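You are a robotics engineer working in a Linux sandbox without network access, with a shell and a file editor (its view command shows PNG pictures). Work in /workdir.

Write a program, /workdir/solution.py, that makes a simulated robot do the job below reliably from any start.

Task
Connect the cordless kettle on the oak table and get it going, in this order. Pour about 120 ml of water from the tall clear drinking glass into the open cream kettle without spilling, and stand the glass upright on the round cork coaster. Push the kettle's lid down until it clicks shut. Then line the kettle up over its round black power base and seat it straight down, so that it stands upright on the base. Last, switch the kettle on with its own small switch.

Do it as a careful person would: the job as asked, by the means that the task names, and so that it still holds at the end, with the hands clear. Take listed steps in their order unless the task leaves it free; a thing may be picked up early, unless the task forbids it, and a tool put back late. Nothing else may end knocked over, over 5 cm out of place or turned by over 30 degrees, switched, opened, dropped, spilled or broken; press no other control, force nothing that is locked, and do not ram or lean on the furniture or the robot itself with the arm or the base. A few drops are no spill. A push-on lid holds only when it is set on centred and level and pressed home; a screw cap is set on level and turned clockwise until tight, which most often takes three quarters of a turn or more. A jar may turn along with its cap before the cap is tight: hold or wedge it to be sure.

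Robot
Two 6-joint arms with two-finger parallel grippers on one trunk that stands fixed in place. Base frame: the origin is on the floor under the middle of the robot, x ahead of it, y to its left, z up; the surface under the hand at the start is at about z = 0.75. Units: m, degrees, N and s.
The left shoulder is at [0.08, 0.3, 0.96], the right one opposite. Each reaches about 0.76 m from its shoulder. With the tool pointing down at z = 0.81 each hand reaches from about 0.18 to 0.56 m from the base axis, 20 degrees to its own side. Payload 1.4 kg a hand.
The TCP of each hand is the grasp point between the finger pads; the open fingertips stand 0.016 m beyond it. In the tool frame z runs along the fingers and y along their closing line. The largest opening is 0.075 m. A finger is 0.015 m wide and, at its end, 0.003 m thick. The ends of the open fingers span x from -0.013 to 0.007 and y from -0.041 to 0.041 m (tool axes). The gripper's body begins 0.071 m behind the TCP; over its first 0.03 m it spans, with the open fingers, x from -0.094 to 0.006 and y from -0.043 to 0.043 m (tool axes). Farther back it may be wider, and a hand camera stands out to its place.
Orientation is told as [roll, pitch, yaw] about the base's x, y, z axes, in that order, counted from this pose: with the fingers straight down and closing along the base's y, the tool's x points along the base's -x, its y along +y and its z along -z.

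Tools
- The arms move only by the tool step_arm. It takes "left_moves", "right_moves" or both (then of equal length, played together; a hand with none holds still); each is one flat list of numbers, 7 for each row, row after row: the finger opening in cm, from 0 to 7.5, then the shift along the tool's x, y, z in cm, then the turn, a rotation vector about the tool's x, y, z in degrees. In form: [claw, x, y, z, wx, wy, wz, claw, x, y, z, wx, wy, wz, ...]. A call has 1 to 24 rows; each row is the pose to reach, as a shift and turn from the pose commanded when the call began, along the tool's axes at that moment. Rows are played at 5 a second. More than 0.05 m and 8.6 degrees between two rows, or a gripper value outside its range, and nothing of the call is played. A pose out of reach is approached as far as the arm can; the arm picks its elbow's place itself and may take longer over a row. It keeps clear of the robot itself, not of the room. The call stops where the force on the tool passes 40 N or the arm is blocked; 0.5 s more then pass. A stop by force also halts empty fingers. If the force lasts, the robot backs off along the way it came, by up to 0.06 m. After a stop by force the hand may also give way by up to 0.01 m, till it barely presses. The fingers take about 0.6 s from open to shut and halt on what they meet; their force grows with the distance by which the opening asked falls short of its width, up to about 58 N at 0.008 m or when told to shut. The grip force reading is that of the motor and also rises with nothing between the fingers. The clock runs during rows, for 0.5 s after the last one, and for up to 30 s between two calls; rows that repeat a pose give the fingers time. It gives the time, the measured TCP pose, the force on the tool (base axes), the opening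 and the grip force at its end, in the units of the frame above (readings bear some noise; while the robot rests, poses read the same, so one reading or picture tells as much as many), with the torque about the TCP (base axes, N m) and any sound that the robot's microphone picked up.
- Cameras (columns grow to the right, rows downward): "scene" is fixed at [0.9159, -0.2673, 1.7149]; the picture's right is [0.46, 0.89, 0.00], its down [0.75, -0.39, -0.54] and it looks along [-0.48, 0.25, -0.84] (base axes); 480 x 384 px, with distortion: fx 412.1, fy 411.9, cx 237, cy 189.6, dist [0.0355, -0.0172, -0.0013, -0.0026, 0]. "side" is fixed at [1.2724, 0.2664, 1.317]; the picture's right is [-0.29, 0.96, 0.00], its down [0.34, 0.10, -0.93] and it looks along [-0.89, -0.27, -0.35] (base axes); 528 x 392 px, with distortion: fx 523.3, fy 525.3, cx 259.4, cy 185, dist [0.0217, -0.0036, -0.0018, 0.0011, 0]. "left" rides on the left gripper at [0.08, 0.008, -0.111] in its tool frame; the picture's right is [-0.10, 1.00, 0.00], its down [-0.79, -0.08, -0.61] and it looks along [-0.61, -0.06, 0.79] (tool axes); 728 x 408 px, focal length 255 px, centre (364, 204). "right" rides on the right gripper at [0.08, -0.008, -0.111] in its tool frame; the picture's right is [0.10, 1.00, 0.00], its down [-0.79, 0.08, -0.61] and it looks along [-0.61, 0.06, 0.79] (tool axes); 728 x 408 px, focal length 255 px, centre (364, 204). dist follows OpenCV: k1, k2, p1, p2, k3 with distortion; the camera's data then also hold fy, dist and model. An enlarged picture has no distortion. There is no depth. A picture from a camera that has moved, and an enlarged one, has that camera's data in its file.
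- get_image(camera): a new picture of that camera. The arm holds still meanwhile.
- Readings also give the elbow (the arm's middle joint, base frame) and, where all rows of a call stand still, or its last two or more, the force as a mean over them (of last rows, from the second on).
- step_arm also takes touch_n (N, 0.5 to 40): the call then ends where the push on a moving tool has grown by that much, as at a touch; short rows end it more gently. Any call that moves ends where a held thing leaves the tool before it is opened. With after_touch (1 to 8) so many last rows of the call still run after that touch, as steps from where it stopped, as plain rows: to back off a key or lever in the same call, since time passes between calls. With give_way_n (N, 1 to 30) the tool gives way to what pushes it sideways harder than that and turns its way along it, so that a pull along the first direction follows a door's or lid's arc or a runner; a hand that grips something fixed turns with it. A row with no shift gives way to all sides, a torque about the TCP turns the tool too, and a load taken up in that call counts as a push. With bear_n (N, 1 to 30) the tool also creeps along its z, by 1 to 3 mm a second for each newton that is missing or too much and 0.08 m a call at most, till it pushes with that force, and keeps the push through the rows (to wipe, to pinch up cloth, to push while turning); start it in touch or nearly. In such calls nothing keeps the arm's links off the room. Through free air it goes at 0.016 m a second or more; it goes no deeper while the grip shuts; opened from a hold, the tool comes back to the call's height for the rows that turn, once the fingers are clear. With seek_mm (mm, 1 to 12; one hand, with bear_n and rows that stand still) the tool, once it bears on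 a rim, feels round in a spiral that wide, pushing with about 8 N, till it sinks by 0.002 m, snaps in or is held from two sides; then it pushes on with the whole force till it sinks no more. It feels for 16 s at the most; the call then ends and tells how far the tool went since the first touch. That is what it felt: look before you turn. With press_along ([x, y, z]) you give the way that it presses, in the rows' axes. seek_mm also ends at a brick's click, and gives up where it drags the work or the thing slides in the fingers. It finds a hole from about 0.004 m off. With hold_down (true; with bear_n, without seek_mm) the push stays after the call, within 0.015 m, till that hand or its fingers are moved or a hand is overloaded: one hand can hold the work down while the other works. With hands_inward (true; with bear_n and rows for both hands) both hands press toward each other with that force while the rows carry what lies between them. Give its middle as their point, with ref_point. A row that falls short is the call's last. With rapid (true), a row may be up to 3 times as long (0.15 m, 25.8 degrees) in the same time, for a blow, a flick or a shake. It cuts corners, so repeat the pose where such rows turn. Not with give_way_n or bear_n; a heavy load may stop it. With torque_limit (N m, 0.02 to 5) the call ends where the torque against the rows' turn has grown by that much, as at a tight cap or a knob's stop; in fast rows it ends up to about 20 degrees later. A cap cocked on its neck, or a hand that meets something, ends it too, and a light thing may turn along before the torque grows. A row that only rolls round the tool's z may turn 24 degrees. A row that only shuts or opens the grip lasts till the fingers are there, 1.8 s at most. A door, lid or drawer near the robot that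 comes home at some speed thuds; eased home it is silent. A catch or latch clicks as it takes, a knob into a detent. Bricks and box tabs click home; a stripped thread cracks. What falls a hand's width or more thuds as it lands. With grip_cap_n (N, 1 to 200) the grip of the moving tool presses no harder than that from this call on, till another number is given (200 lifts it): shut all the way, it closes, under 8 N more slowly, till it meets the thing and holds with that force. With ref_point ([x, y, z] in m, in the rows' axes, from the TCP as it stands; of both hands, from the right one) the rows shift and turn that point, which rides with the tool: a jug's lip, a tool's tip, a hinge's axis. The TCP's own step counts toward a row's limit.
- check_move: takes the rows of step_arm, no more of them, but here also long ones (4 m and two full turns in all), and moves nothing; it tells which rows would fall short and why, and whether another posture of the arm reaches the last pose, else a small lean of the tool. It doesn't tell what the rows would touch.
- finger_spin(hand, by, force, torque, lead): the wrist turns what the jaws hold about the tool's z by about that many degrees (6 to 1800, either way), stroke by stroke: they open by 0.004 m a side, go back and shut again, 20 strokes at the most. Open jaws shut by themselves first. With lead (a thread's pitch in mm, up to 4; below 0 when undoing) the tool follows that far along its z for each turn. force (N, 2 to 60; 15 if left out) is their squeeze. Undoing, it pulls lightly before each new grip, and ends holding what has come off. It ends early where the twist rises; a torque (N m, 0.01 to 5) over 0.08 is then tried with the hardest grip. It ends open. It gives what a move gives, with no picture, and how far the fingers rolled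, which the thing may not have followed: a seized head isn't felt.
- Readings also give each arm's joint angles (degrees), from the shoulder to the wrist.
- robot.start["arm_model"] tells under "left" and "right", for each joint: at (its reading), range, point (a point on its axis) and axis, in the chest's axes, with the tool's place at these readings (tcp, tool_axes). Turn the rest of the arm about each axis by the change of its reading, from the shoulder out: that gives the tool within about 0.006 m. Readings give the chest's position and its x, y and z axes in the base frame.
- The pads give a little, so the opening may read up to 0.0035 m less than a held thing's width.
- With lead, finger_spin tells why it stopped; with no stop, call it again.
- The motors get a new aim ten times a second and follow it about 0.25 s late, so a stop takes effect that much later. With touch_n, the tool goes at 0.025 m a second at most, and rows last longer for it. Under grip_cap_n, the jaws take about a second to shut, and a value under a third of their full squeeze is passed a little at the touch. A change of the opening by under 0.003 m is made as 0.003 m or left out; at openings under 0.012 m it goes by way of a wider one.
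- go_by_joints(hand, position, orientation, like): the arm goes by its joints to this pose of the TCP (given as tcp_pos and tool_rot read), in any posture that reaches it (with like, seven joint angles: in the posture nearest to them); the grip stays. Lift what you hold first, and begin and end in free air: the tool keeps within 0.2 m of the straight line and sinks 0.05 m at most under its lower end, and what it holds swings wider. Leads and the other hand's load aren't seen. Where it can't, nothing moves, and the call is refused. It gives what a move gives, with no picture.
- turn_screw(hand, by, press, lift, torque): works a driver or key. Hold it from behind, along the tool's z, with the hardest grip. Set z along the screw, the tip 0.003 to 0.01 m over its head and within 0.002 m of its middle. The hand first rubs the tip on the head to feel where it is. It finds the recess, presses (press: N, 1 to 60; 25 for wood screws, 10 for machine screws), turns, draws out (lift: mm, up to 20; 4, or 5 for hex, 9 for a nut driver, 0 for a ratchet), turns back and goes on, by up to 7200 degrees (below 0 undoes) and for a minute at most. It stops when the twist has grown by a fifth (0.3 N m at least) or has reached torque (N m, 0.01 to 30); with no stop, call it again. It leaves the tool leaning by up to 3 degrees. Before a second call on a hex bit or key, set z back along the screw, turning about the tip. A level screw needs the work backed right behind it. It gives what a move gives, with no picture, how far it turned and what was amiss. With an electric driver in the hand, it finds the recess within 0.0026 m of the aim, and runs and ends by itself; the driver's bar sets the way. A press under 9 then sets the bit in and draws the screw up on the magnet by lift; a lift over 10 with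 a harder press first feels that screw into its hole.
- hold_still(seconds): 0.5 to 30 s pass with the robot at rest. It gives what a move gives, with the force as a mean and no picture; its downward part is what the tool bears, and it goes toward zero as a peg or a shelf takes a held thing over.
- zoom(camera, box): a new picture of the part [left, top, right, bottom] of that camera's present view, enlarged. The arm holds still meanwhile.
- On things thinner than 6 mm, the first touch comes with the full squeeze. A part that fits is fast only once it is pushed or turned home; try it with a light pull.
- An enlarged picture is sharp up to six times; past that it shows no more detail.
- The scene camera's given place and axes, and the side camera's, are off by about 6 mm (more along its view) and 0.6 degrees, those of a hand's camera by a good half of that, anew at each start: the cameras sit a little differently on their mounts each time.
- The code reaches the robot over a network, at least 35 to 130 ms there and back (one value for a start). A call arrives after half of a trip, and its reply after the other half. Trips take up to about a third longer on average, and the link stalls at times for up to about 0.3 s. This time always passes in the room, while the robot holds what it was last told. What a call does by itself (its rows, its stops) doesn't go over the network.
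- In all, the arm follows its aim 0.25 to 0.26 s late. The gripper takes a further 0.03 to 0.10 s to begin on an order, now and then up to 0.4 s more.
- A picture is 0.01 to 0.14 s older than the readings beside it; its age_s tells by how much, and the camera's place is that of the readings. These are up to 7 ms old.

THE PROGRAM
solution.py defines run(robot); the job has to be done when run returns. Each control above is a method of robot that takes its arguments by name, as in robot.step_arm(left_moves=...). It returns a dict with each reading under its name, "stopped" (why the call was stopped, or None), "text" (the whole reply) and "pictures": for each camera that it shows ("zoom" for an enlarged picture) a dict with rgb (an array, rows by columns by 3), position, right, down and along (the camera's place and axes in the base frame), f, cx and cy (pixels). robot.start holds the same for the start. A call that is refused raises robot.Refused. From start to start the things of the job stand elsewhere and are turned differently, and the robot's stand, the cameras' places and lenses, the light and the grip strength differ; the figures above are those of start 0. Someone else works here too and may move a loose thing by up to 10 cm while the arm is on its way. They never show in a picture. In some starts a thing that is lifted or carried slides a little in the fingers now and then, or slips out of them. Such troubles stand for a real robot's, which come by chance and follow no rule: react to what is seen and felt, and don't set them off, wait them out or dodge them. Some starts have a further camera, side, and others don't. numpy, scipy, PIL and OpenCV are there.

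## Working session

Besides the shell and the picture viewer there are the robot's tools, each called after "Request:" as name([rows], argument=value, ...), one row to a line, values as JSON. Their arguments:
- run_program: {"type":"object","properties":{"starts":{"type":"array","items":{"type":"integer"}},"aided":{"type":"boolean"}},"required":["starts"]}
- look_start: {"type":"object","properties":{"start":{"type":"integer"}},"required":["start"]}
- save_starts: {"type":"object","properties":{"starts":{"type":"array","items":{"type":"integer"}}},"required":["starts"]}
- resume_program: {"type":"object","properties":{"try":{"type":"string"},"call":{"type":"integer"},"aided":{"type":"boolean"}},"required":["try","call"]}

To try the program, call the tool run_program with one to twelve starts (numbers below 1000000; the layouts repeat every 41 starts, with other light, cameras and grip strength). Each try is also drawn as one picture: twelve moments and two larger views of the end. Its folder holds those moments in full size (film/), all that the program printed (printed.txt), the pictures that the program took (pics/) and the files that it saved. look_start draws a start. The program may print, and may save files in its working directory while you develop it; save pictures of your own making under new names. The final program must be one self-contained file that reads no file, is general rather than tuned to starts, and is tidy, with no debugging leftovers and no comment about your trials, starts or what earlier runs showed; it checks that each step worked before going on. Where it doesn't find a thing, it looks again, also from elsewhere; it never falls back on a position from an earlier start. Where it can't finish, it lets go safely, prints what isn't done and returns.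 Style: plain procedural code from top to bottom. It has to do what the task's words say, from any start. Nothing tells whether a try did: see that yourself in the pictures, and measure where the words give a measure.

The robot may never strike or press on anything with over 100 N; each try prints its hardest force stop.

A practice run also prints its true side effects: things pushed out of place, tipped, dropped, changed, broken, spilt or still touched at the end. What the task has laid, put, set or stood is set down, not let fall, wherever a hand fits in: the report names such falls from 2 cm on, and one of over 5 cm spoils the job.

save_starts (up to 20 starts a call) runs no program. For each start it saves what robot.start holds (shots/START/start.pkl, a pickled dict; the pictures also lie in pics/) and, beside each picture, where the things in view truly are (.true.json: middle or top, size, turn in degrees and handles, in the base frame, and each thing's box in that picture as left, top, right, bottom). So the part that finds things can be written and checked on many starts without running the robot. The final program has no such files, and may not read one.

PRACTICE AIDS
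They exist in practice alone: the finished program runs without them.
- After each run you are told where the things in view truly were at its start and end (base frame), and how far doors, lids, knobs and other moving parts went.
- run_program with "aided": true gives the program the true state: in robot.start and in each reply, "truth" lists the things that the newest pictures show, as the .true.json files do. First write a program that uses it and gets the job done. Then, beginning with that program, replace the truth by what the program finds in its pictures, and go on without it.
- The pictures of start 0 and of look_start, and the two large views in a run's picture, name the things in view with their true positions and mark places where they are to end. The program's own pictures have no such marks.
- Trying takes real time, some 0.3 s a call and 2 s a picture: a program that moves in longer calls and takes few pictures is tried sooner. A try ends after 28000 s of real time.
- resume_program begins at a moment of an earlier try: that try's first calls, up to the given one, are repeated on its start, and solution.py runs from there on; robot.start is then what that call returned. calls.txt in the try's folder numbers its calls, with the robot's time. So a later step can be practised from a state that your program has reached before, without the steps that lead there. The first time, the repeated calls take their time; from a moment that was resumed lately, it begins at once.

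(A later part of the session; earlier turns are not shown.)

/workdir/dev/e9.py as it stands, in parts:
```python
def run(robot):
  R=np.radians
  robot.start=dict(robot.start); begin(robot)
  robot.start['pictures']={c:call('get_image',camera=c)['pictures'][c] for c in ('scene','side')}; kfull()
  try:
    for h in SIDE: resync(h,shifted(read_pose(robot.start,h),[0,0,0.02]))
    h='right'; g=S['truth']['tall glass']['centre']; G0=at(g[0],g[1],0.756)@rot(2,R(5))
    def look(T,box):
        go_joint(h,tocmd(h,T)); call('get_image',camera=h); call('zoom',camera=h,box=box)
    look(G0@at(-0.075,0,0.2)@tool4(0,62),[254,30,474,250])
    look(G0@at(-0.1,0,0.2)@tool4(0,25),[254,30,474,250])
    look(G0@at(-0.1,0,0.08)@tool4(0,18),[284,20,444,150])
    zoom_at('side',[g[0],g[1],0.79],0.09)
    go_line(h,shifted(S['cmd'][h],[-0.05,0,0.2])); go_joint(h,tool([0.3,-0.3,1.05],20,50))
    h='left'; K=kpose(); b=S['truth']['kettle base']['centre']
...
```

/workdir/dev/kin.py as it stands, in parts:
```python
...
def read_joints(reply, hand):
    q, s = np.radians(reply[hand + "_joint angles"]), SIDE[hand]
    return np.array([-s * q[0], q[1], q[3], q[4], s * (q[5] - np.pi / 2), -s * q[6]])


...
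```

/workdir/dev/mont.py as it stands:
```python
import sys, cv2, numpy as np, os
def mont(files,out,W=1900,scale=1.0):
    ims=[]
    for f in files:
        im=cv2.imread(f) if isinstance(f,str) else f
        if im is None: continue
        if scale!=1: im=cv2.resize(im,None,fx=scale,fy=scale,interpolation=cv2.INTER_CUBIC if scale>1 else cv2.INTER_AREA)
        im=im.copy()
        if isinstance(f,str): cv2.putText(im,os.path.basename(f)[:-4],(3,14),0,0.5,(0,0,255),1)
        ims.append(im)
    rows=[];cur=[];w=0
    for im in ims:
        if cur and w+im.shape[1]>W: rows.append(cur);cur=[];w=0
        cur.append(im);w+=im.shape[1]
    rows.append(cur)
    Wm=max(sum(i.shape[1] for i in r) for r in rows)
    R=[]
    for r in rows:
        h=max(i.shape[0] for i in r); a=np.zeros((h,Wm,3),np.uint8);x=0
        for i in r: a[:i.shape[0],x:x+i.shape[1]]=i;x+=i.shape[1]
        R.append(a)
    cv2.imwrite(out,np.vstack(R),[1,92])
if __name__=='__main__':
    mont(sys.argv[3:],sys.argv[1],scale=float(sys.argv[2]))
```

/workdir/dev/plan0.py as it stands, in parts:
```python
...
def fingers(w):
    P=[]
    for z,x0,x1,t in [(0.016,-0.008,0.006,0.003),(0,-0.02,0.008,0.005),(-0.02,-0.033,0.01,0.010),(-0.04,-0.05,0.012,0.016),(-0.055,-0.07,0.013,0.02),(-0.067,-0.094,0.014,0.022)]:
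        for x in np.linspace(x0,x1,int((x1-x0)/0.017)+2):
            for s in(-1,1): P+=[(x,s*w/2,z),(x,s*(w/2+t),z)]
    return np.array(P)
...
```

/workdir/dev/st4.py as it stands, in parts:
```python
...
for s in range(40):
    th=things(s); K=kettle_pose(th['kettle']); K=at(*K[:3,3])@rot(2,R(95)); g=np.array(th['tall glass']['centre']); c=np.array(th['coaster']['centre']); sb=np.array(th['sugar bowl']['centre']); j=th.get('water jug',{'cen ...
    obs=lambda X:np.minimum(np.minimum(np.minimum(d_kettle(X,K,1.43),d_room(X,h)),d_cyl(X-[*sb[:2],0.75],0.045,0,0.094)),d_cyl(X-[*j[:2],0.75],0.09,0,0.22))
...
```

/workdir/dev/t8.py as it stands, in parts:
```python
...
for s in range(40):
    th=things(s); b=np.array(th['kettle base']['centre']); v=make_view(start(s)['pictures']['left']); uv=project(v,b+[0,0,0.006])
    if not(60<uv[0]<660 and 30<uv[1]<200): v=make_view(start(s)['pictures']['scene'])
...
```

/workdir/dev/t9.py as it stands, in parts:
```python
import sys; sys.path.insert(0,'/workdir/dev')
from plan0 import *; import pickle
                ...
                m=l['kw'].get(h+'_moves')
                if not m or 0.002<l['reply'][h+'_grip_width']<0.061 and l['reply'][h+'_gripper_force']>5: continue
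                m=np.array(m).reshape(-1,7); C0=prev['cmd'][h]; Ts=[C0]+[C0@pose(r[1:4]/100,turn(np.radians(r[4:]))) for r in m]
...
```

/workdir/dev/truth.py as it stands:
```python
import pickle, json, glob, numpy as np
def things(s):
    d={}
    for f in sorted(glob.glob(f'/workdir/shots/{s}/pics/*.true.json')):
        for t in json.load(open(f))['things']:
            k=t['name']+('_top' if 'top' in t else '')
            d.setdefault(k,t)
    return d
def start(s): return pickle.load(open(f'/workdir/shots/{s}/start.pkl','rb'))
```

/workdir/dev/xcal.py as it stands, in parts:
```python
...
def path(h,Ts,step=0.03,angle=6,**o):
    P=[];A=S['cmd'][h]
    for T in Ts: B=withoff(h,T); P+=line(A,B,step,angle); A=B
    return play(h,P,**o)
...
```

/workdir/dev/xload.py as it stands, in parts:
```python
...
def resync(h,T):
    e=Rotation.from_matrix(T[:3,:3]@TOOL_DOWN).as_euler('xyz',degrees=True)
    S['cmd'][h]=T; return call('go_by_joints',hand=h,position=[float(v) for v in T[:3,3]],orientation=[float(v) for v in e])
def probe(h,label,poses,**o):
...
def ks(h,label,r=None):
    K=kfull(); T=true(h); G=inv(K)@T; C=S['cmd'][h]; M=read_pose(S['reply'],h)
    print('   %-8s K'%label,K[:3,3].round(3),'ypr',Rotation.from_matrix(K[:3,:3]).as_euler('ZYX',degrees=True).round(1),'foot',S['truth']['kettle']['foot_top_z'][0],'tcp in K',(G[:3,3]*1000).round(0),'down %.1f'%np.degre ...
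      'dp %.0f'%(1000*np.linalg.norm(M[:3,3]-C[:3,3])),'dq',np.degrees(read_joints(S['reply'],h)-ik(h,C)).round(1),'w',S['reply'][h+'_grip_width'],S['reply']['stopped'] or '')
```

View /workdir/v/a.jpg

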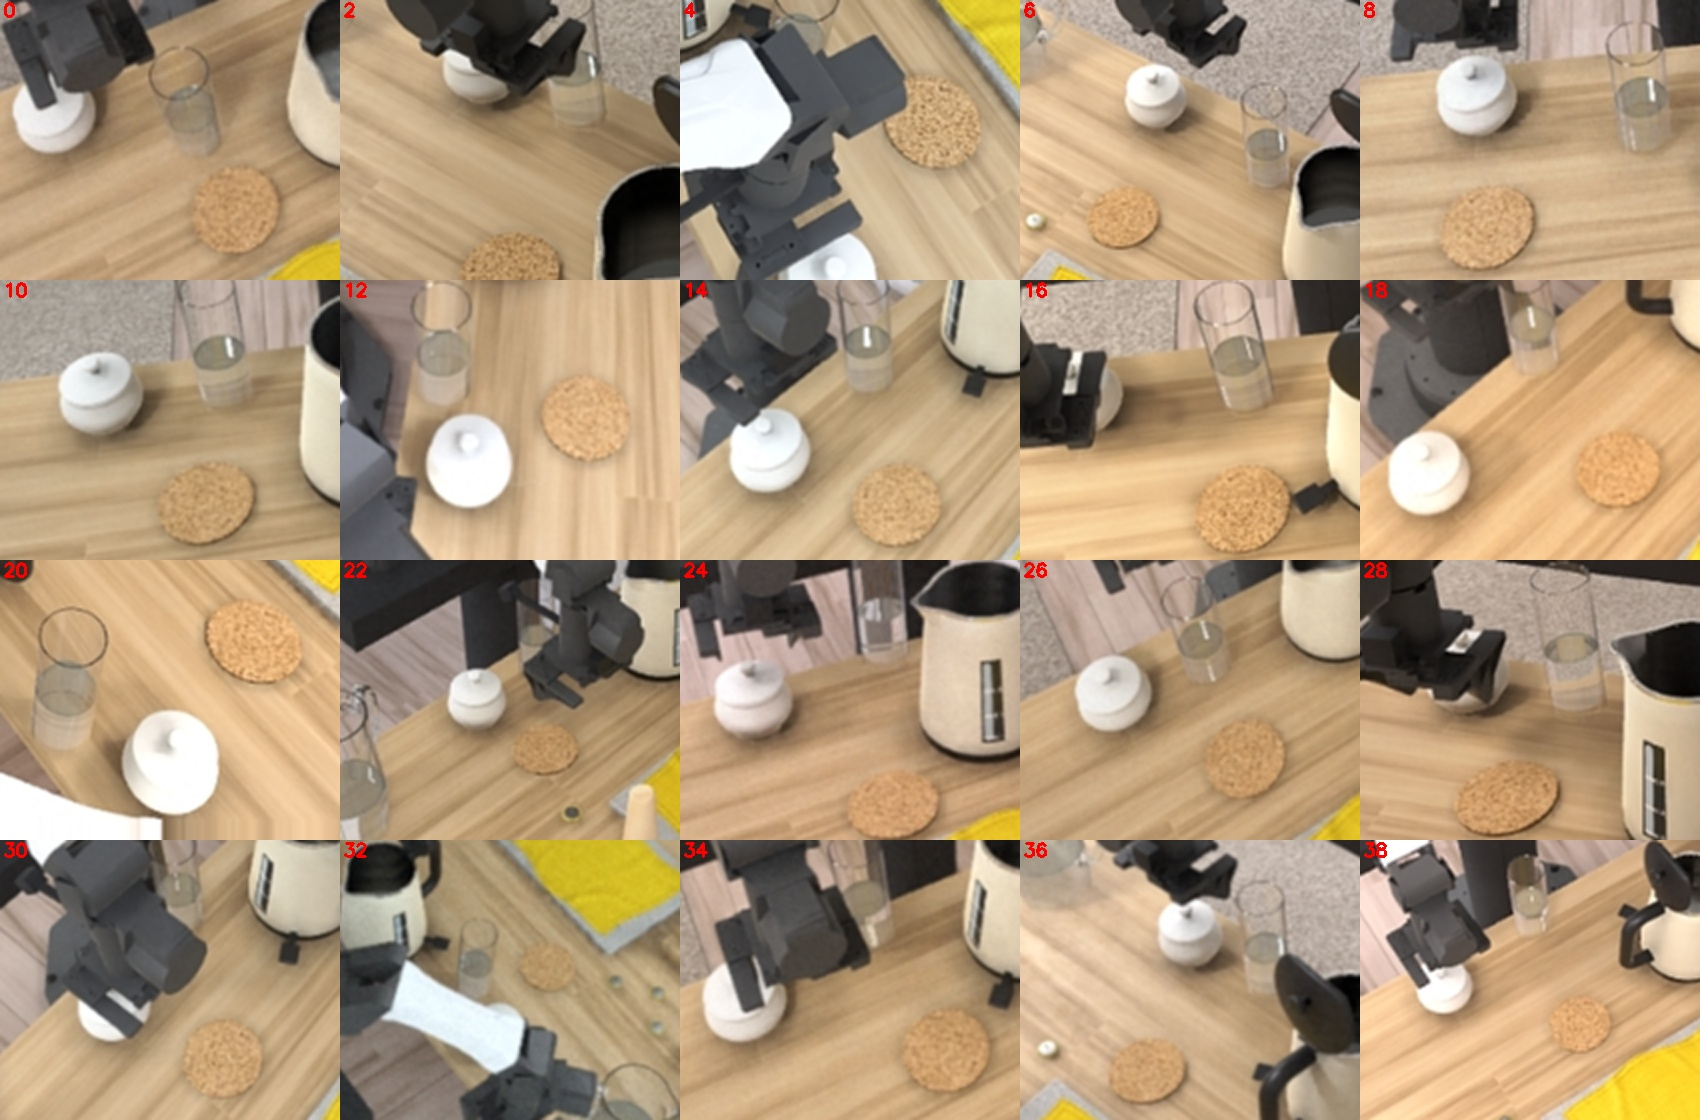

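```bash
mkdir -p /workdir/src; cd /workdir/src; cat > p1.py <<'E'
"""Fill the kettle from the glass, shut its lid, seat it on its base and switch it on.

Lengths are in metres and angles in radians, unless a name or comment says otherwise.
Poses are 4 x 4 matrices in the base frame; most helpers take whole arrays of them.
"""
import cv2
import numpy as np
from scipy.spatial import ConvexHull
from scipy.spatial.transform import Rotation

DEG = np.pi / 180
TABLE = 0.75
HANDS = {"left": 1.0, "right": -1.0}

# What the program knows at the moment: the robot, its last reply and the estimates.
now = {}


# ---------------------------------------------------------------- geometry

def unit(v):
    return v / np.maximum(np.linalg.norm(v, axis=-1, keepdims=True), 1e-12)


def wrap(angle):
    return (angle + np.pi) % (2 * np.pi) - np.pi


def rot(axis, angle):
    angle = np.asarray(angle, float)
    i, j = (axis + 1) % 3, (axis + 2) % 3
    T = np.zeros(angle.shape + (4, 4)) + np.eye(4)
    T[..., i, i] = T[..., j, j] = np.cos(angle)
    T[..., j, i], T[..., i, j] = np.sin(angle), -np.sin(angle)
    return T


def at(x=0.0, y=0.0, z=0.0):
    x, y, z = np.broadcast_arrays(x, y, z)
    T = np.zeros(x.shape + (4, 4)) + np.eye(4)
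    T[..., 0, 3], T[..., 1, 3], T[..., 2, 3] = x, y, z
    return T


def pose_of(six):
    """Poses from x, y, z and the turns about x, y and z."""
    x, y, z, a, b, c = np.moveaxis(six, -1, 0)
    return at(x, y, z) @ rot(0, a) @ rot(1, b) @ rot(2, c)


def six_of(T):
    return np.r_[T[:3, 3], Rotation.from_matrix(T[:3, :3]).as_euler("XYZ")]


def inv(T):
    return np.linalg.inv(T)


def place(T, points):
    return points @ np.swapaxes(T[..., :3, :3], -1, -2) + T[..., None, :3, 3]


def pointing(heading, down):
    """Tool axes with the fingers along a heading, that far below level, closing sideways."""
    return rot(2, heading) @ rot(1, np.pi / 2 + np.asarray(down))


def turn_between(A, B):
    return Rotation.from_matrix(A[:3, :3].T @ B[:3, :3]).as_rotvec()


def line(A, B, step=0.02, angle=5 * DEG):
    """Evenly spaced poses after A, up to B."""
    turn, shift = turn_between(A, B), B[:3, 3] - A[:3, 3]
    count = int(max(np.linalg.norm(shift) / step, np.linalg.norm(turn) / angle)) + 1
    t = np.arange(1, count + 1)[:, None] / count
    poses = at(*(A[:3, 3] + t * shift).T)
    poses[:, :3, :3] = A[:3, :3] @ Rotation.from_rotvec(t * turn).as_matrix()
    return poses


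def grid(*axes):
    """All combinations of the given values, as one flat array for each."""
    return [a.ravel() for a in np.meshgrid(*axes, indexing="ij")]


def rings(*radii_and_heights, count=48):
    a = np.arange(count) * 2 * np.pi / count
    return np.vstack([np.c_[r * np.cos(a), r * np.sin(a), z + 0 * a] for r, z in radii_and_heights])


# ---------------------------------------------------------------- the arms

UPPER_ARM, FOREARM, FOREARM_BEND, WRIST = 0.264, 0.25224, 13.76 * DEG, 0.074
WRIST_TO_TCP = at(0.0442, 0, 0.1664)
TCP_TO_TIP = at(z=0.016)
LOWEST = np.array([-120, -85, 28, -85, -83, -114]) * DEG
HIGHEST = np.array([120, 115, 171, 85, 83, 114]) * DEG
STIFFNESS = np.array([80, 80, 80, 10, 10, 10.0])  # N m per radian


def arm_root(hand):
    return at(0.06, 0.3 * HANDS[hand], 0.96)


def links(hand, q):
    """Upper arm, forearm, wrist link and TCP for swing, lift, elbow, pitch, side and roll."""
    swing, lift, elbow, pitch, side, roll = np.moveaxis(q, -1, 0)
    upper = arm_root(hand) @ rot(2, swing) @ at(0.02) @ rot(1, lift)
    fore = upper @ at(z=UPPER_ARM) @ rot(1, elbow - FOREARM_BEND)
    wrist = fore @ at(z=FOREARM) @ rot(1, pitch + FOREARM_BEND)
    return upper, fore, wrist, wrist @ at(z=WRIST) @ rot(0, -side) @ rot(2, roll) @ WRIST_TO_TCP


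def solve_arm(hand, T):
    """The elbow-up joint angles for a pose of the TCP; out of reach, the elbow is straight."""
    T = inv(arm_root(hand)) @ T @ inv(WRIST_TO_TCP)
    swing = np.arctan2(T[..., 1, 3], T[..., 0, 3])
    T = rot(2, -swing) @ T
    side = np.arcsin(np.clip(T[..., 1, 2], -1, 1))
    slope = np.arctan2(T[..., 0, 2], T[..., 2, 2])
    rest = rot(0, side) @ rot(1, -slope) @ T
    out, up = T[..., 0, 3] - 0.02 - WRIST * np.sin(slope), T[..., 2, 3] - WRIST * np.cos(slope)
    cosine = (out ** 2 + up ** 2 - UPPER_ARM ** 2 - FOREARM ** 2) / (2 * UPPER_ARM * FOREARM)
    bend = np.arccos(np.clip(cosine, -1, 1))
    lift = np.arctan2(out, up) - np.arctan2(FOREARM * np.sin(bend), UPPER_ARM + FOREARM * np.cos(bend))
    elbow, roll = bend + FOREARM_BEND, np.arctan2(rest[..., 1, 0], rest[..., 0, 0])
    return np.stack([swing, lift, elbow, wrap(slope - lift - elbow), side, roll], -1)


def joint_room(q):
    return np.minimum(q - LOWEST, HIGHEST - q).min(-1)


def read_joints(hand):
    q, s = np.radians(now["reply"][hand + "_joint angles"]), HANDS[hand]
    return np.array([-s * q[0], q[1], q[3], q[4], s * (q[5] - np.pi / 2), -s * q[6]])


def read_opening(hand):
    return now["reply"][hand + "_grip_width"]


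def sag_per_newton(hand, q, centre):
    """How far the soft joints give way to a weight that hangs at a point of the tool."""
    upper, fore, wrist, tool = links(hand, q)
    hub = wrist @ at(z=WRIST)
    weight = place(tool, centre[None])[..., 0, :]
    joints = [(upper, upper[..., :3, 1]), (fore, fore[..., :3, 1]), (wrist, wrist[..., :3, 1]),
              (hub, -wrist[..., :3, 0]), (hub, tool[..., :3, 2])]
    torques = [np.sum(axis * np.cross(weight - T[..., :3, 3], [0, 0, -1]), -1) for T, axis in joints]
    return np.stack([0 * torques[0]] + torques, -1) / STIFFNESS


# Balls (x, y, z, radius) that cover the gripper and the links, each in its own frame.
PALM = np.c_[np.array(grid(np.linspace(-0.091, 0.003, 5), np.linspace(-0.045, 0.045, 4), [-0.074, -0.095])).T,
             np.full(40, 0.004)]
HAND_BACK = np.array([(-0.044, 0, z, 0.032) for z in (-0.12, -0.145, -0.17)]
                     + [(x, 0, -0.118, 0.008) for x in (0.01, 0.035, 0.06)] + [(0.087, 0, -0.119, 0.022)])
LINK_BALLS = [np.array([(0, 0, z, 0.04) for z in (0.1, 0.16, 0.21, 0.264)]),
              np.array([(0, 0, z, 0.04) for z in (0.05, 0.1, 0.15, 0.2, 0.25)]),
              np.array([(0, 0, 0.04, 0.035), (-0.06, 0, 0.074, 0.035)])]
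# Cuts through a finger: z, least x, greatest x, thickness.
FINGER_CUTS = [(0.016, -0.008, 0.006, 0.003), (0.0, -0.02, 0.008, 0.005), (-0.02, -0.033, 0.01, 0.01),
               (-0.04, -0.05, 0.012, 0.016), (-0.055, -0.07, 0.013, 0.02), (-0.067, -0.094, 0.014, 0.022)]


def finger_points(opening, side):
    return np.array([(x, side * (opening / 2 + y), z) for z, low, high, thick in FINGER_CUTS
                     for x in np.linspace(low, high, int((high - low) / 0.03) + 2) for y in (0, thick)])


def arm_balls(hand, q):
    """Centres and radii of the balls that cover an arm, without its fingers."""
    groups = LINK_BALLS + [np.vstack([HAND_BACK, PALM])]
    centres = [place(stand(hand) @ T, balls[:, :3]) for T, balls in zip(links(hand, q), groups)]
    return np.concatenate(centres, -2), np.vstack(groups)[:, 3]


# ---------------------------------------------------------------- the things

# Each thing's origin is the middle of its foot. The kettle's x points to its handle.
GLASS_RADIUS, GLASS_HEIGHT = 0.03, 0.176
COASTER_HEIGHT = 0.006
BASE_RADIUS, BASE_SEAT, BASE_RIM = 0.0895, 0.017, 0.023
KETTLE_HEIGHT = 0.196
KETTLE_PROFILE = [(0.078, 0.0169), (0.078, 0.028), (0.0771, 0.04), (0.0724, 0.085), (0.0605, 0.19)]
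HANDLE_PATH = np.array([(0.06, 0, 0.1782), (0.09, 0, 0.18), (0.105, 0, 0.1782), (0.1155, 0, 0.1695),
                        (0.1221, 0, 0.151), (0.1265, 0, 0.079), (0.1235, 0, 0.06), (0.114, 0, 0.0485),
                        (0.097, 0, 0.0418), (0.075, 0, 0.0372)])
HANDLE_RADIUS = 0.0112
LID_OPEN = 81.8 * DEG
SWITCH = rot(2, -60 * DEG) @ at(0.1124, 0, 0.0228)

# How a part looks beside what lies behind it. Clear parts and marks hide nothing.
DARK, PLAIN, WHITE, CLEAR, MARK = range(5)


def lid_pose(angle):
    return at(0.062, 0, 0.199) @ rot(1, angle) @ at(-0.062, 0, -0.199)


def part(points, shade):
    """A convex part: its corners, its face planes and its shade."""
    planes = np.unique(ConvexHull(points, qhull_options="QJ").equations.round(4), axis=0)
    return points, planes, shade


def kettle_parts(lid):
    ball = HANDLE_RADIUS * rings(*[(np.cos(a), np.sin(a)) for a in np.arange(-3, 4) * 0.45], count=14)
    cover = rings((0.0585, 0.199), (0.0585, 0.2015), (0.0523, 0.1924))
    cover[:, 0] = np.maximum(cover[:, 0], -0.0419)
    knob = rings((0.01, 0.2173), (0.01, 0.2259), count=12) - [0.0129, 0, 0]
    paddle = np.array(grid([-0.0133, 0.0133], [-0.012, 0.012], [-0.0022, 0.0022])).T
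    parts = [part(rings(*KETTLE_PROFILE), PLAIN), part(rings((0.0775, 0.0024), (0.0785, 0.0169)), DARK),
             part(place(lid_pose(lid), cover), DARK), part(place(lid_pose(lid), knob), DARK),
             part(place(SWITCH, paddle), DARK)]
    parts += [part(np.vstack([a + ball, b + ball]), DARK) for a, b in zip(HANDLE_PATH, HANDLE_PATH[1:])]
    return parts + [part(rings((0.055, 0.196), (0.055, 0.1962)), MARK)] * (lid > 0)


def all_parts(lid):
    bowl = rings((0.03, 0.0), (0.042, 0.018), (0.0445, 0.035), (0.04, 0.064), (0.025, 0.074), count=24)
    return {"kettle": kettle_parts(lid),
            "base": [part(rings((0.0902, 0.0026), (BASE_RADIUS, BASE_RIM)), DARK)],
            "coaster": [part(rings((0.05, 0.0005), (0.05, COASTER_HEIGHT)), PLAIN)],
            "glass": [part(rings((0.0295, 0.002), (0.0295, 0.17)), CLEAR),
                      part(rings((0.029, 0.1755), (0.029, GLASS_HEIGHT)), CLEAR)],
            "bowl": [part(bowl, WHITE)]}


# ---------------------------------------------------------------- the estimate

# One Gaussian estimate holds the errors of the arms (joint zeros, footing, camera mount), those
# of the fixed cameras, the error of the present picture alone, and the poses of the things.
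THINGS = ["kettle", "base", "coaster", "glass", "bowl"]
SLOT = {"left": slice(0, 18), "right": slice(18, 36)}
SLOT.update({name: slice(36 + 6 * i, 42 + 6 * i) for i, name in enumerate(["scene", "side", "shake"] + THINGS)})
SIZE = SLOT[THINGS[-1]].stop


def spread(metres, degrees):
    return np.r_[np.broadcast_to(metres, 3), np.broadcast_to(degrees, 3) * DEG]


def forget(name, value, sigma):
    """Replace one block of the estimate by a value that is only known that well."""
    slot = SLOT[name]
    now["x"][slot] = value
    now["P"][slot, :] = now["P"][:, slot] = 0
    now["P"][slot, slot] = np.diag(np.square(sigma) + 1e-12)


def begin_estimate():
    now.update(x=np.zeros(SIZE), P=np.eye(SIZE) * 1e-12, known=set(), lid=LID_OPEN, parts=all_parts(LID_OPEN))
    for hand in HANDS:
        forget(hand, 0, np.r_[np.array([1.2, 1.2, 1.2, 3, 3, 3]) * DEG, spread(0.007, 0.7), spread(0.0025, 0.35)])
    for camera in ("scene", "side"):
        forget(camera, 0, spread([0.006, 0.006, 0.012], 0.5))


def stands_at(name, T, metres, degrees):
    """Note that a thing stands upright, about at this pose."""
    six = six_of(T) * [1, 1, 1, 0, 0, 1]
    forget(name, six, spread([metres, metres, 0], [0, 0, degrees if name == "kettle" else 0]))
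    now["known"].add(name)


def pose(name):
    return pose_of(now["x"][SLOT[name]])


def stand(hand, x=None):
    """The small pose by which the whole arm is out of place."""
    errors = (now["x"] if x is None else x)[..., SLOT[hand]]
    return arm_root(hand) @ pose_of(errors[..., 6:12]) @ inv(arm_root(hand))


def joint_zeros(hand):
    return now["x"][SLOT[hand]][:6]


def true_joints(hand):
    return read_joints(hand) + joint_zeros(hand)


def tool_at(hand, q):
    return stand(hand) @ links(hand, q)[3]


def joints_for(hand, T):
    return solve_arm(hand, inv(stand(hand)) @ T)


def tool_pose(hand):
    return tool_at(hand, true_joints(hand))

E
cat > p2.py <<'E'

# ---------------------------------------------------------------- pictures

def make_view(camera, picture):
    rgb = np.asarray(picture["rgb"], np.float32)
    T = at(*picture["position"])
    T[:3, :3] = Rotation.from_matrix(np.array([picture[k] for k in ("right", "down", "along")]).T).as_matrix()
    logs = np.log(rgb + 20)
    light = logs.mean(-1)
    view = {"camera": camera, "rgb": rgb, "given": T, "dist": picture.get("dist"), "maps": {},
            "f": np.array([picture["f"], picture.get("fy", picture["f"])]),
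            "centre": np.array([picture["cx"], picture["cy"]]) - 0.5,
            "tone": np.dstack([light, 1.5 * (logs[..., 0] - logs[..., 2]), 2.5 * (logs[..., 1] - light)]),
            "joints": {hand: read_joints(hand) for hand in HANDS},
            "openings": {hand: read_opening(hand) for hand in HANDS}}
    if camera in HANDS:
        view["mount"] = inv(links(camera, read_joints(camera))[3]) @ T
    return view


def camera_pose(view, x=None):
    x = now["x"] if x is None else x
    camera, errors = view["camera"], x[..., SLOT[view["camera"]]]
    if camera not in HANDS:
        return view["given"] @ pose_of(errors) @ pose_of(x[..., SLOT["shake"]])
    tool = stand(camera, x) @ links(camera, view["joints"][camera] + errors[..., :6])[3]
    return tool @ view["mount"] @ pose_of(errors[..., 12:]) @ pose_of(x[..., SLOT["shake"]])


def to_pixels(view, points):
    """Pixels of points that are given in the camera's frame."""
    xy = points[..., :2] / np.maximum(points[..., 2:], 1e-3)
    if view["dist"] is not None:
        k1, k2, p1, p2, k3 = view["dist"]
        x, y = xy[..., 0], xy[..., 1]
        r2 = np.minimum(x * x + y * y, 1.5)
        k = 1 + r2 * (k1 + r2 * (k2 + r2 * k3))
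        xy = np.stack([x * k + 2 * p1 * x * y + p2 * (r2 + 2 * x * x),
                       y * k + p1 * (r2 + 2 * y * y) + 2 * p2 * x * y], -1)
    return xy * view["f"] + view["centre"]


def project(view, points):
    return to_pixels(view, place(inv(camera_pose(view)), points))


def sample(image, uv):
    flat = np.clip(uv, -9, 9999).astype(np.float32).reshape(len(uv), -1, 2)
    chunks = [cv2.remap(image, flat[i:i + 30000], None, cv2.INTER_LINEAR) for i in range(0, len(flat), 30000)]
    return np.concatenate(chunks).reshape(uv.shape[:-1] + image.shape[2:])


def mask_robot(view):
    """Mark the pixels of a view that show neither arm and are not at its border."""
    free = np.zeros(view["rgb"].shape[:2], np.uint8)
    free[3:-3, 3:-3] = 1
    to_camera = inv(camera_pose(view))
    for hand in HANDS:
        q = view["joints"][hand] + joint_zeros(hand)
        centres, radii = arm_balls(hand, q)
        centres = place(to_camera, centres)
        for centre, uv, radius in zip(centres, to_pixels(view, centres), radii):
            if centre[2] > 2 * radius + 0.02 and np.abs(uv).max() < 3000:
                cv2.circle(free, (int(uv[0]), int(uv[1])), int(view["f"][0] * radius / centre[2]) + 2, 0, -1)
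        for points in [finger_points(view["openings"][hand], side) for side in (-1, 1)] + [PALM[:, :3]]:
            points = place(to_camera @ tool_at(hand, q), points)
            if points[:, 2].min() > 0.02:
                polygon = cv2.convexHull(to_pixels(view, points).astype(np.int32))
                cv2.fillConvexPoly(free, polygon, 0)
                cv2.polylines(free, [polygon], True, 0, 9)
    view["free"] = free


def silhouette(corners, eye, step):
    """Points along the outline of a convex part as seen from the eye, and their outward normals."""
    middle = corners.mean(0)
    along = unit(middle - eye)
    across = unit(np.cross(along, [0.01, 0.02, 1]))
    rays = (corners - eye) @ np.array([across, np.cross(along, across), along]).T
    order = cv2.convexHull((rays[:, :2] / np.maximum(rays[:, 2:], 1e-3)).astype(np.float32), returnPoints=False)
    loop = corners[np.r_[order.ravel(), order.ravel()[0]]]
    lengths = np.r_[0, np.cumsum(np.linalg.norm(np.diff(unit(loop - eye), axis=0), axis=1))]
    marks = np.arange(0.5 * step, lengths[-1] * np.linalg.norm(middle - eye), step) / np.linalg.norm(middle - eye)
    i = np.clip(np.searchsorted(lengths, marks) - 1, 0, len(loop) - 2)
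    edges = loop[i + 1] - loop[i]
    points = loop[i] + edges * ((marks - lengths[i]) / (lengths[i + 1] - lengths[i] + 1e-12))[:, None]
    normals = unit(np.cross(edges, points - eye))
    return points, normals * np.sign(np.sum(normals * (points - middle), 1))[:, None]


def ray_entry(planes, eye, rays):
    """The share of each ray at which it enters a convex part; infinite where it misses."""
    slope = rays @ planes[:, :3].T
    share = -(planes[:, :3] @ eye + planes[:, 3]) / np.where(np.abs(slope) < 1e-12, 1e-12, slope)
    enter, leave = np.where(slope < 0, share, 0).max(1), np.where(slope >= 0, share, np.inf).min(1)
    return np.where(enter < leave, enter, np.inf)


def outline(name, T, eye, others=(), step=0.005):
    """The edges that a thing at T shows to the eye: points and normals in its frame, and shades."""
    own_eye = place(inv(T), eye[None])[0]
    pieces = [silhouette(corners, own_eye, step) for corners, _, _ in now["parts"][name]]
    points, normals = np.vstack([p for p, _ in pieces]), np.vstack([n for _, n in pieces])
    shades = np.concatenate([np.full(len(p), shade) for (p, _), (_, _, shade) in zip(pieces, now["parts"][name])])
    beside = place(T, points + 0.0012 * normals)
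    black = (shades == DARK) | (shades == MARK)
    seen = np.ones(len(points), bool)
    for other, U in [(name, T)] + [(o, pose(o)) for o in others if o != name]:
        local = place(inv(U), np.vstack([eye, beside]))
        for _, planes, shade in now["parts"][other]:
            if shade not in (CLEAR, MARK):
                entry = ray_entry(planes, local[0], local[1:] - local[0])
                seen &= (entry > 0.985) & ~(black & (shade == DARK) & np.isfinite(entry))
    if name == "kettle":
        seen &= ~((shades == PLAIN) & (points[:, 2] > 0.178)) & ~((shades == MARK) & (points[:, 0] < -0.045))
    return points[seen], normals[seen], shades[seen]


def gradient_maps(view, blur):
    if blur not in view["maps"]:
        smooth = cv2.GaussianBlur(view["tone"], (0, 0), blur)
        gx, gy = [cv2.Sobel(smooth, cv2.CV_32F, *order) * (blur / 3) for order in ((1, 0), (0, 1))]
        xx, yy, xy = [cv2.GaussianBlur((a * b).sum(-1), (0, 0), blur) for a, b in ((gx, gx), (gy, gy), (gx, gy))]
        view["maps"][blur] = np.dstack([gx[..., 0], gy[..., 0], xx - yy, 2 * xy]), np.dstack([xx + yy, view["free"]])
    return view["maps"][blur]


def edge_scores(view, uv, normals, shades, blur):
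    """How well each outline point lies on an edge of its kind (-1 to 1), and whether it is in view."""
    first, second = gradient_maps(view, blur)
    g, (energy, free) = sample(first, uv), np.moveaxis(sample(second, uv), -1, 0)
    nx, ny = normals.astype(np.float32).T
    rise = (g[..., 0] * nx + g[..., 1] * ny) * np.where(shades == WHITE, -1, 1).astype(np.float32)
    lined_up = (g[..., 2] * (nx * nx - ny * ny) + g[..., 3] * (2 * nx * ny)) / (energy + 0.03 ** 2)
    lined_up = lined_up * (1 + lined_up) / 2 * (lined_up > 0) + 0.4 * lined_up * (lined_up < 0)
    signed = np.isin(shades, (DARK, WHITE, MARK))
    scores = np.where(signed, np.tanh(rise / np.where(shades == WHITE, 0.1, 0.3)) * np.maximum(lined_up, 0.2), lined_up)
    return scores * free, free


def in_picture(view, name, points, normals, x=None):
    """Pixels and picture normals of a thing's outline."""
    x = now["x"] if x is None else x
    T = inv(camera_pose(view, x)) @ pose_of(x[..., SLOT[name]])
    return to_pixels(view, place(T, points)), unit((normals @ np.swapaxes(T[..., :3, :3], -1, -2))[..., :2])


def visible_outlines(view, names):
    eye = camera_pose(view)[:3, 3]
    shown = {}
    for name in names:
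        points, normals, shades = outline(name, pose(name), eye, now["known"])
        depth = place(inv(camera_pose(view)) @ pose(name), points)[:, 2]
        uv = in_picture(view, name, points, normals)[0]
        inside = (depth > 0.03) & (uv > -25).all(1) & (uv < np.array(view["free"].shape[::-1]) + 25).all(1)
        if inside.sum() >= 20:
            shown[name] = points[inside], normals[inside], shades[inside]
    return shown


def linearise(view, shown):
    """Pixels, normals and shades of all shown outlines, and how the pixels follow the estimate."""
    nudged = now["x"] + np.vstack([np.zeros(SIZE), 1e-5 * np.eye(SIZE)])
    results = [in_picture(view, name, points, normals, nudged) for name, (points, normals, _) in shown.items()]
    uv, normals = [np.concatenate(r, 1) for r in zip(*results)]
    shades = np.concatenate([s for _, _, s in shown.values()])
    return uv[0], normals[0], shades, np.moveaxis((uv[1:] - uv[0]) / 1e-5, 0, -1)


def search_nearby(view, shown):
    """Move the estimate, within its uncertainty, to where the outlines best lie on edges."""
    uv, normals, shades, J = [a[::2] for a in linearise(view, shown)]
    root = np.linalg.cholesky(now["P"] + 1e-14 * np.eye(SIZE))
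    _, sizes, ways = np.linalg.svd((J @ root).reshape(-1, SIZE) / np.sqrt(len(uv)), full_matrices=False)
    ways, sizes = root @ ways[sizes > 0.8].T, sizes[sizes > 0.8]
    if len(sizes) == 0:
        return
    moves = (J @ ways).reshape(-1, len(sizes)).astype(np.float32)
    random = np.random.default_rng(0)
    tries = random.normal(size=(int(np.clip(np.prod(1 + sizes / 1.5), 200, 12000)), len(sizes))) * 1.2
    tries[0] = 0
    for blur, scatter in ((2.5, 3.0), (2.5, 2.0), (1.5, 1.2), (1.5, 0.7), (1.5, 0)):
        shifted = uv.astype(np.float32) + (tries.astype(np.float32) @ moves.T).reshape(len(tries), -1, 2)
        scores = edge_scores(view, shifted, normals, shades, blur)[0].sum(1) - 0.3 * np.sum(tries ** 2, 1)
        best = tries[np.argsort(-scores)[:25]]
        steps = random.normal(size=(25, 30, len(sizes))) * np.minimum(scatter / sizes, 0.5)
        tries = np.vstack([best, (best[:, None] + steps).reshape(-1, len(sizes))])
    now["x"] = now["x"] + ways @ tries[0]


def nearest_edges(view, uv, normals, shades, reach):
    """For each outline point, the distance along its normal to the best edge; NaN without one."""
    offsets = np.arange(-reach - 1.5, reach + 1.6, 0.5)
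    sideways = np.array([-1.5, 0, 1.5])[:, None] * normals[:, None, None, ::-1] * [1, -1]
    spots = uv[:, None, None] + offsets[:, None, None] * normals[:, None, None] + sideways
    colours = sample(cv2.GaussianBlur(view["rgb"], (0, 0), 0.7), spots).mean(2)
    steps = colours[:, 3:-1] - colours[:, 1:-3]
    rise = steps.mean(-1)
    change = np.linalg.norm(steps, axis=-1) / 1.7 + 1.5 * np.linalg.norm(steps - rise[..., None], axis=-1)
    dark = np.isin(shades, (DARK, MARK))[:, None]
    edge = np.where(dark, rise, change)
    strength = np.where(dark, rise * 60 / (colours.mean(-1)[:, :-4] + 20), change)
    peak = (edge[:, 1:-1] >= edge[:, :-2]) & (edge[:, 1:-1] >= edge[:, 2:]) & (strength[:, 1:-1] > 3)
    merit = peak * np.minimum(strength, 20 + 0.1 * strength)[:, 1:-1] * np.exp(-(offsets[3:-3] / reach) ** 2)
    rows, best = np.arange(len(uv)), merit.argmax(1)
    a, b, c = [edge[rows, best + i] for i in range(3)]
    found = offsets[3:-3][best] + 0.5 * np.clip(0.5 * (a - c) / np.minimum(a - 2 * b + c, -1e-6), -0.5, 0.5)
    return np.where((merit[rows, best] > 0) & (sample(view["free"], uv[:, None])[:, 0] > 0), found, np.nan)


def pixels_per_metre(view, name):
    return view["f"][0] / np.linalg.norm(camera_pose(view)[:3, 3] - pose(name)[:3, 3] - [0, 0, 0.05])


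def fit_outlines(view, names, prior):
    """Fit the estimate to the edges near the outlines; gives the covariance that goes with it."""
    covariance = now["P"]
    for reach in (6, 4, 3, 3):
        shown = visible_outlines(view, names)
        if not shown:
            break
        uv, normals, shades, J = linearise(view, shown)
        scale = np.concatenate([np.full(len(s), pixels_per_metre(view, name)) for name, (_, _, s) in shown.items()])
        sigma = np.hypot(0.4, scale * np.choose(shades, [0.0004, 0.0005, 0.004, 0.001, 0.0007]))
        gap = nearest_edges(view, uv, normals, shades, reach)
        good = np.isfinite(gap)
        H = np.sum(J * normals[..., None], 1)[good] / sigma[good, None]
        gap = gap[good] / sigma[good]
        step = np.zeros(SIZE)
        for _ in range(6):
            weights = 1 / (1 + ((gap - H @ step) / (0.5 * reach)) ** 2) ** 2 / 9
            covariance = np.linalg.solve(np.eye(SIZE) + now["P"] @ (H.T * weights) @ H, now["P"])
            step = prior - now["x"] + covariance @ (H.T @ (weights * (gap - H @ (prior - now["x"]))))
        now["x"] = now["x"] + step
    return (covariance + covariance.T) / 2


def supports(view, names):
    """For each thing that a view should show well, how well its outline lies on edges."""
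    result = {}
    for name, (points, normals, shades) in visible_outlines(view, names).items():
        scores, free = edge_scores(view, *in_picture(view, name, points, normals), shades, 1.2)
        if free.sum() >= (60 if name == "kettle" else 25):
            result[name] = scores.sum() / free.sum()
    return result


LEAST_SUPPORT = {"kettle": 0.45, "base": 0.5, "coaster": 0.3, "glass": 0.3, "bowl": 0.3}


def take_in(view):
    """Update the estimate from a view. Gives, for the things in it, whether each is where expected."""
    forget("shake", 0, spread(0.0012, 0.2) if view["camera"] in HANDS else spread(0.0003, 0.02))
    prior, verdict = now["x"], {}
    mask_robot(view)
    names = list(visible_outlines(view, now["known"]))
    while names:
        search_nearby(view, visible_outlines(view, names))
        covariance = fit_outlines(view, names, prior)
        shares = {name: s / LEAST_SUPPORT[name] for name, s in supports(view, names).items()}
        if shares and len(shares) == len(names) and min(shares.values()) >= 1:
            now["P"] = covariance
            return {**verdict, **dict.fromkeys(names, True)}
        if len(shares) == len(names):
            verdict[min(shares, key=shares.get)] = False
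        names = [name for name in shares if name not in verdict]
        now["x"] = prior
    return verdict


def place_scores(view, name, x, y, yaw=0.0):
    """Summed edge scores, and the count of points in view, of a thing standing at each of these places."""
    camera = camera_pose(view)
    heading = rot(2, np.arctan2(camera[1, 3] - y, camera[0, 3] - x))
    middle = np.argmin(np.hypot(x - x.mean(), y - y.mean()))
    turns = rot(2, yaw + 0 * x) if name == "kettle" else heading
    poses = at(x, y, TABLE) @ turns
    points, normals, shades = outline(name, poses[middle], camera[:3, 3], now["known"], 0.008)
    if len(points) < 5:
        return 0 * x, 0 * x
    T = inv(camera) @ poses
    uv = to_pixels(view, place(T, points).astype(np.float32))
    size = view["f"][0] / np.linalg.norm(T[middle, :3, 3])
    scores, free = edge_scores(view, uv, unit((normals @ T[middle, :3, :3].T)[:, :2]), shades,
                               1.2 if size < 900 else 2.0)
    return scores.sum(1), free.sum(1)


def search_table(views, name, low, high):
    """The best place for a thing between two corners of the table, by all views: score, pose."""
    step, tile = (0.006, 0.12) if name == "kettle" else (0.003, 0.06)
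    yaws = np.arange(0, 360, 15) * DEG if name == "kettle" else [0.0]
    best = (-1.0, None)
    for x0, y0 in zip(*grid(np.arange(low[0], high[0], tile), np.arange(low[1], high[1], tile))):
        x, y = grid(x0 + np.arange(0, tile, step), y0 + np.arange(0, tile, step))
        for yaw in yaws:
            scores, counts = np.sum([place_scores(view, name, x, y, yaw) for view in views], 0)
            scores = scores / (counts + 10 + 10 * len(views))
            if scores.max() > best[0]:
                best = scores.max(), at(x[scores.argmax()], y[scores.argmax()], TABLE) @ rot(2, yaw)
    return best

E
cat > ../dev/lib.py <<'E'
import sys,glob; sys.path.insert(0,'/workdir/dev')
from truth import things,start
from mont import mont
for f in sorted(glob.glob('/workdir/src/p[0-9].py')): exec(compile(open(f).read(),f,'exec'))
import pickle,time
np.set_printoptions(precision=3,suppress=True,linewidth=200)
TN={'kettle':'kettle','base':'kettle base','coaster':'coaster','glass':'tall glass','bowl':'sugar bowl'}
def tpose(th,name):
    t=th[TN[name]]; T=at(*t['centre'][:2],t['foot_top_z'][0])
    return T@rot(2,t['yaw']*DEG)@at(-0.0315) if name=='kettle' else T
def draw(view,names=None,scale=1):
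    im=view['rgb'].astype(np.uint8)[:,:,::-1].copy(); im[view['free']==0]=im[view['free']==0]//2+np.array([60,0,0],np.uint8)
    im=cv2.resize(im,None,fx=scale,fy=scale,interpolation=cv2.INTER_CUBIC)
    for n,(p,m,s) in visible_outlines(view,now['known'] if names is None else names).items():
        uv,nn=in_picture(view,n,p,m); sc,fr=edge_scores(view,uv,nn,s,1.2)
        for u,c,f in zip(uv,sc,fr):
            if f: cv2.circle(im,tuple(np.round(((u+.5)*scale-.5)*16).astype(int)),18,(0,255,0) if c>0.4 else (0,0,255),-1,shift=4)
    return im
E
cat > ../dev/ta.py <<'E'
from lib import *
ims=[]
for s in map(int,sys.argv[1:]):
    st=start(s); th=things(s); now['reply']=st; begin_estimate(); t0=time.time()
    v=make_view('scene',st['pictures']['scene']); mask_robot(v); out='%2d'%s
    for n,lo,hi in [('kettle',(0.3,-0.22),(0.72,0.22)),('base',(0.25,-0.1),(0.75,0.5)),('bowl',(0.25,-0.5),(0.75,0.1)),('coaster',(0.25,-0.5),(0.8,0.1)),('glass',(0.22,-0.45),(0.7,0.1))]:
        sc,T=search_table([v],n,lo,hi); E=inv(tpose(th,n))@T; e=np.linalg.norm(E[:2,3])
        out+=' | %s %.2f e%3.0f'%(n[:4],sc,e*1000)+(' y%4.0f'%(six_of(E)[5]/DEG) if n=='kettle' else '')+('!' if e>0.03 else ' ')
        stands_at(n,T if e<0.03 else tpose(th,n),0.03,15) if e<0.03 else None
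    t1=time.time(); r=take_in(v); sp=supports(v,now['known']); print(out,'%.0f %.1f'%(t1-t0,time.time()-t1),{k[:4]:round(float(x),2) for k,x in sp.items()})
    ims.append(draw(v,scale=1.5))
mont(ims[:6],'/workdir/v/a.jpg',W=2200)
E
cd ../dev; python3 ta.py 0 1 2 4 9 32
```

```text
 0 | kett 0.43 e  7 y  -1  | base 0.62 e  8  | bowl 0.48 e 15  | coas 0.46 e 11  | glas 0.38 e315! 6 0.5 {'base': 0.87, 'kett': 0.57, 'coas': 0.68, 'bowl': 0.85}
 1 | kett 0.45 e  7 y   0  | base 0.50 e  9  | bowl 0.25 e351! | coas 0.54 e  4  | glas 0.36 e 11  6 0.6 {'base': 0.79, 'kett': 0.51, 'coas': 0.83, 'glas': 0.46}
 2 | kett 0.44 e  8 y   6  | base 0.53 e  6  | bowl 0.30 e402! | coas 0.54 e 14  | glas 0.36 e 17  6 0.6 {'base': 0.74, 'kett': 0.68, 'coas': 0.83, 'glas': 0.3}
 4 | kett 0.50 e  9 y   5  | base 0.63 e  7  | bowl 0.32 e  8  | coas 0.38 e  7  | glas 0.46 e  3  6 1.0 {'glas': 0.67, 'base': 0.94, 'kett': 0.62, 'coas': 0.57}
 9 | kett 0.54 e 17 y   3  | base 0.70 e 17  | bowl 0.57 e 11  | coas 0.45 e 13  | glas 0.38 e144! 6 0.5 {'base': 0.92, 'kett': 0.59, 'coas': 0.69, 'bowl': 0.89}
32 | kett 0.47 e353 y 115! | base 0.65 e 18  | bowl 0.35 e311! | coas 0.49 e 17  | glas 0.39 e 67! 5 0.1 {'base': 0.85, 'coas': 0.74}
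```

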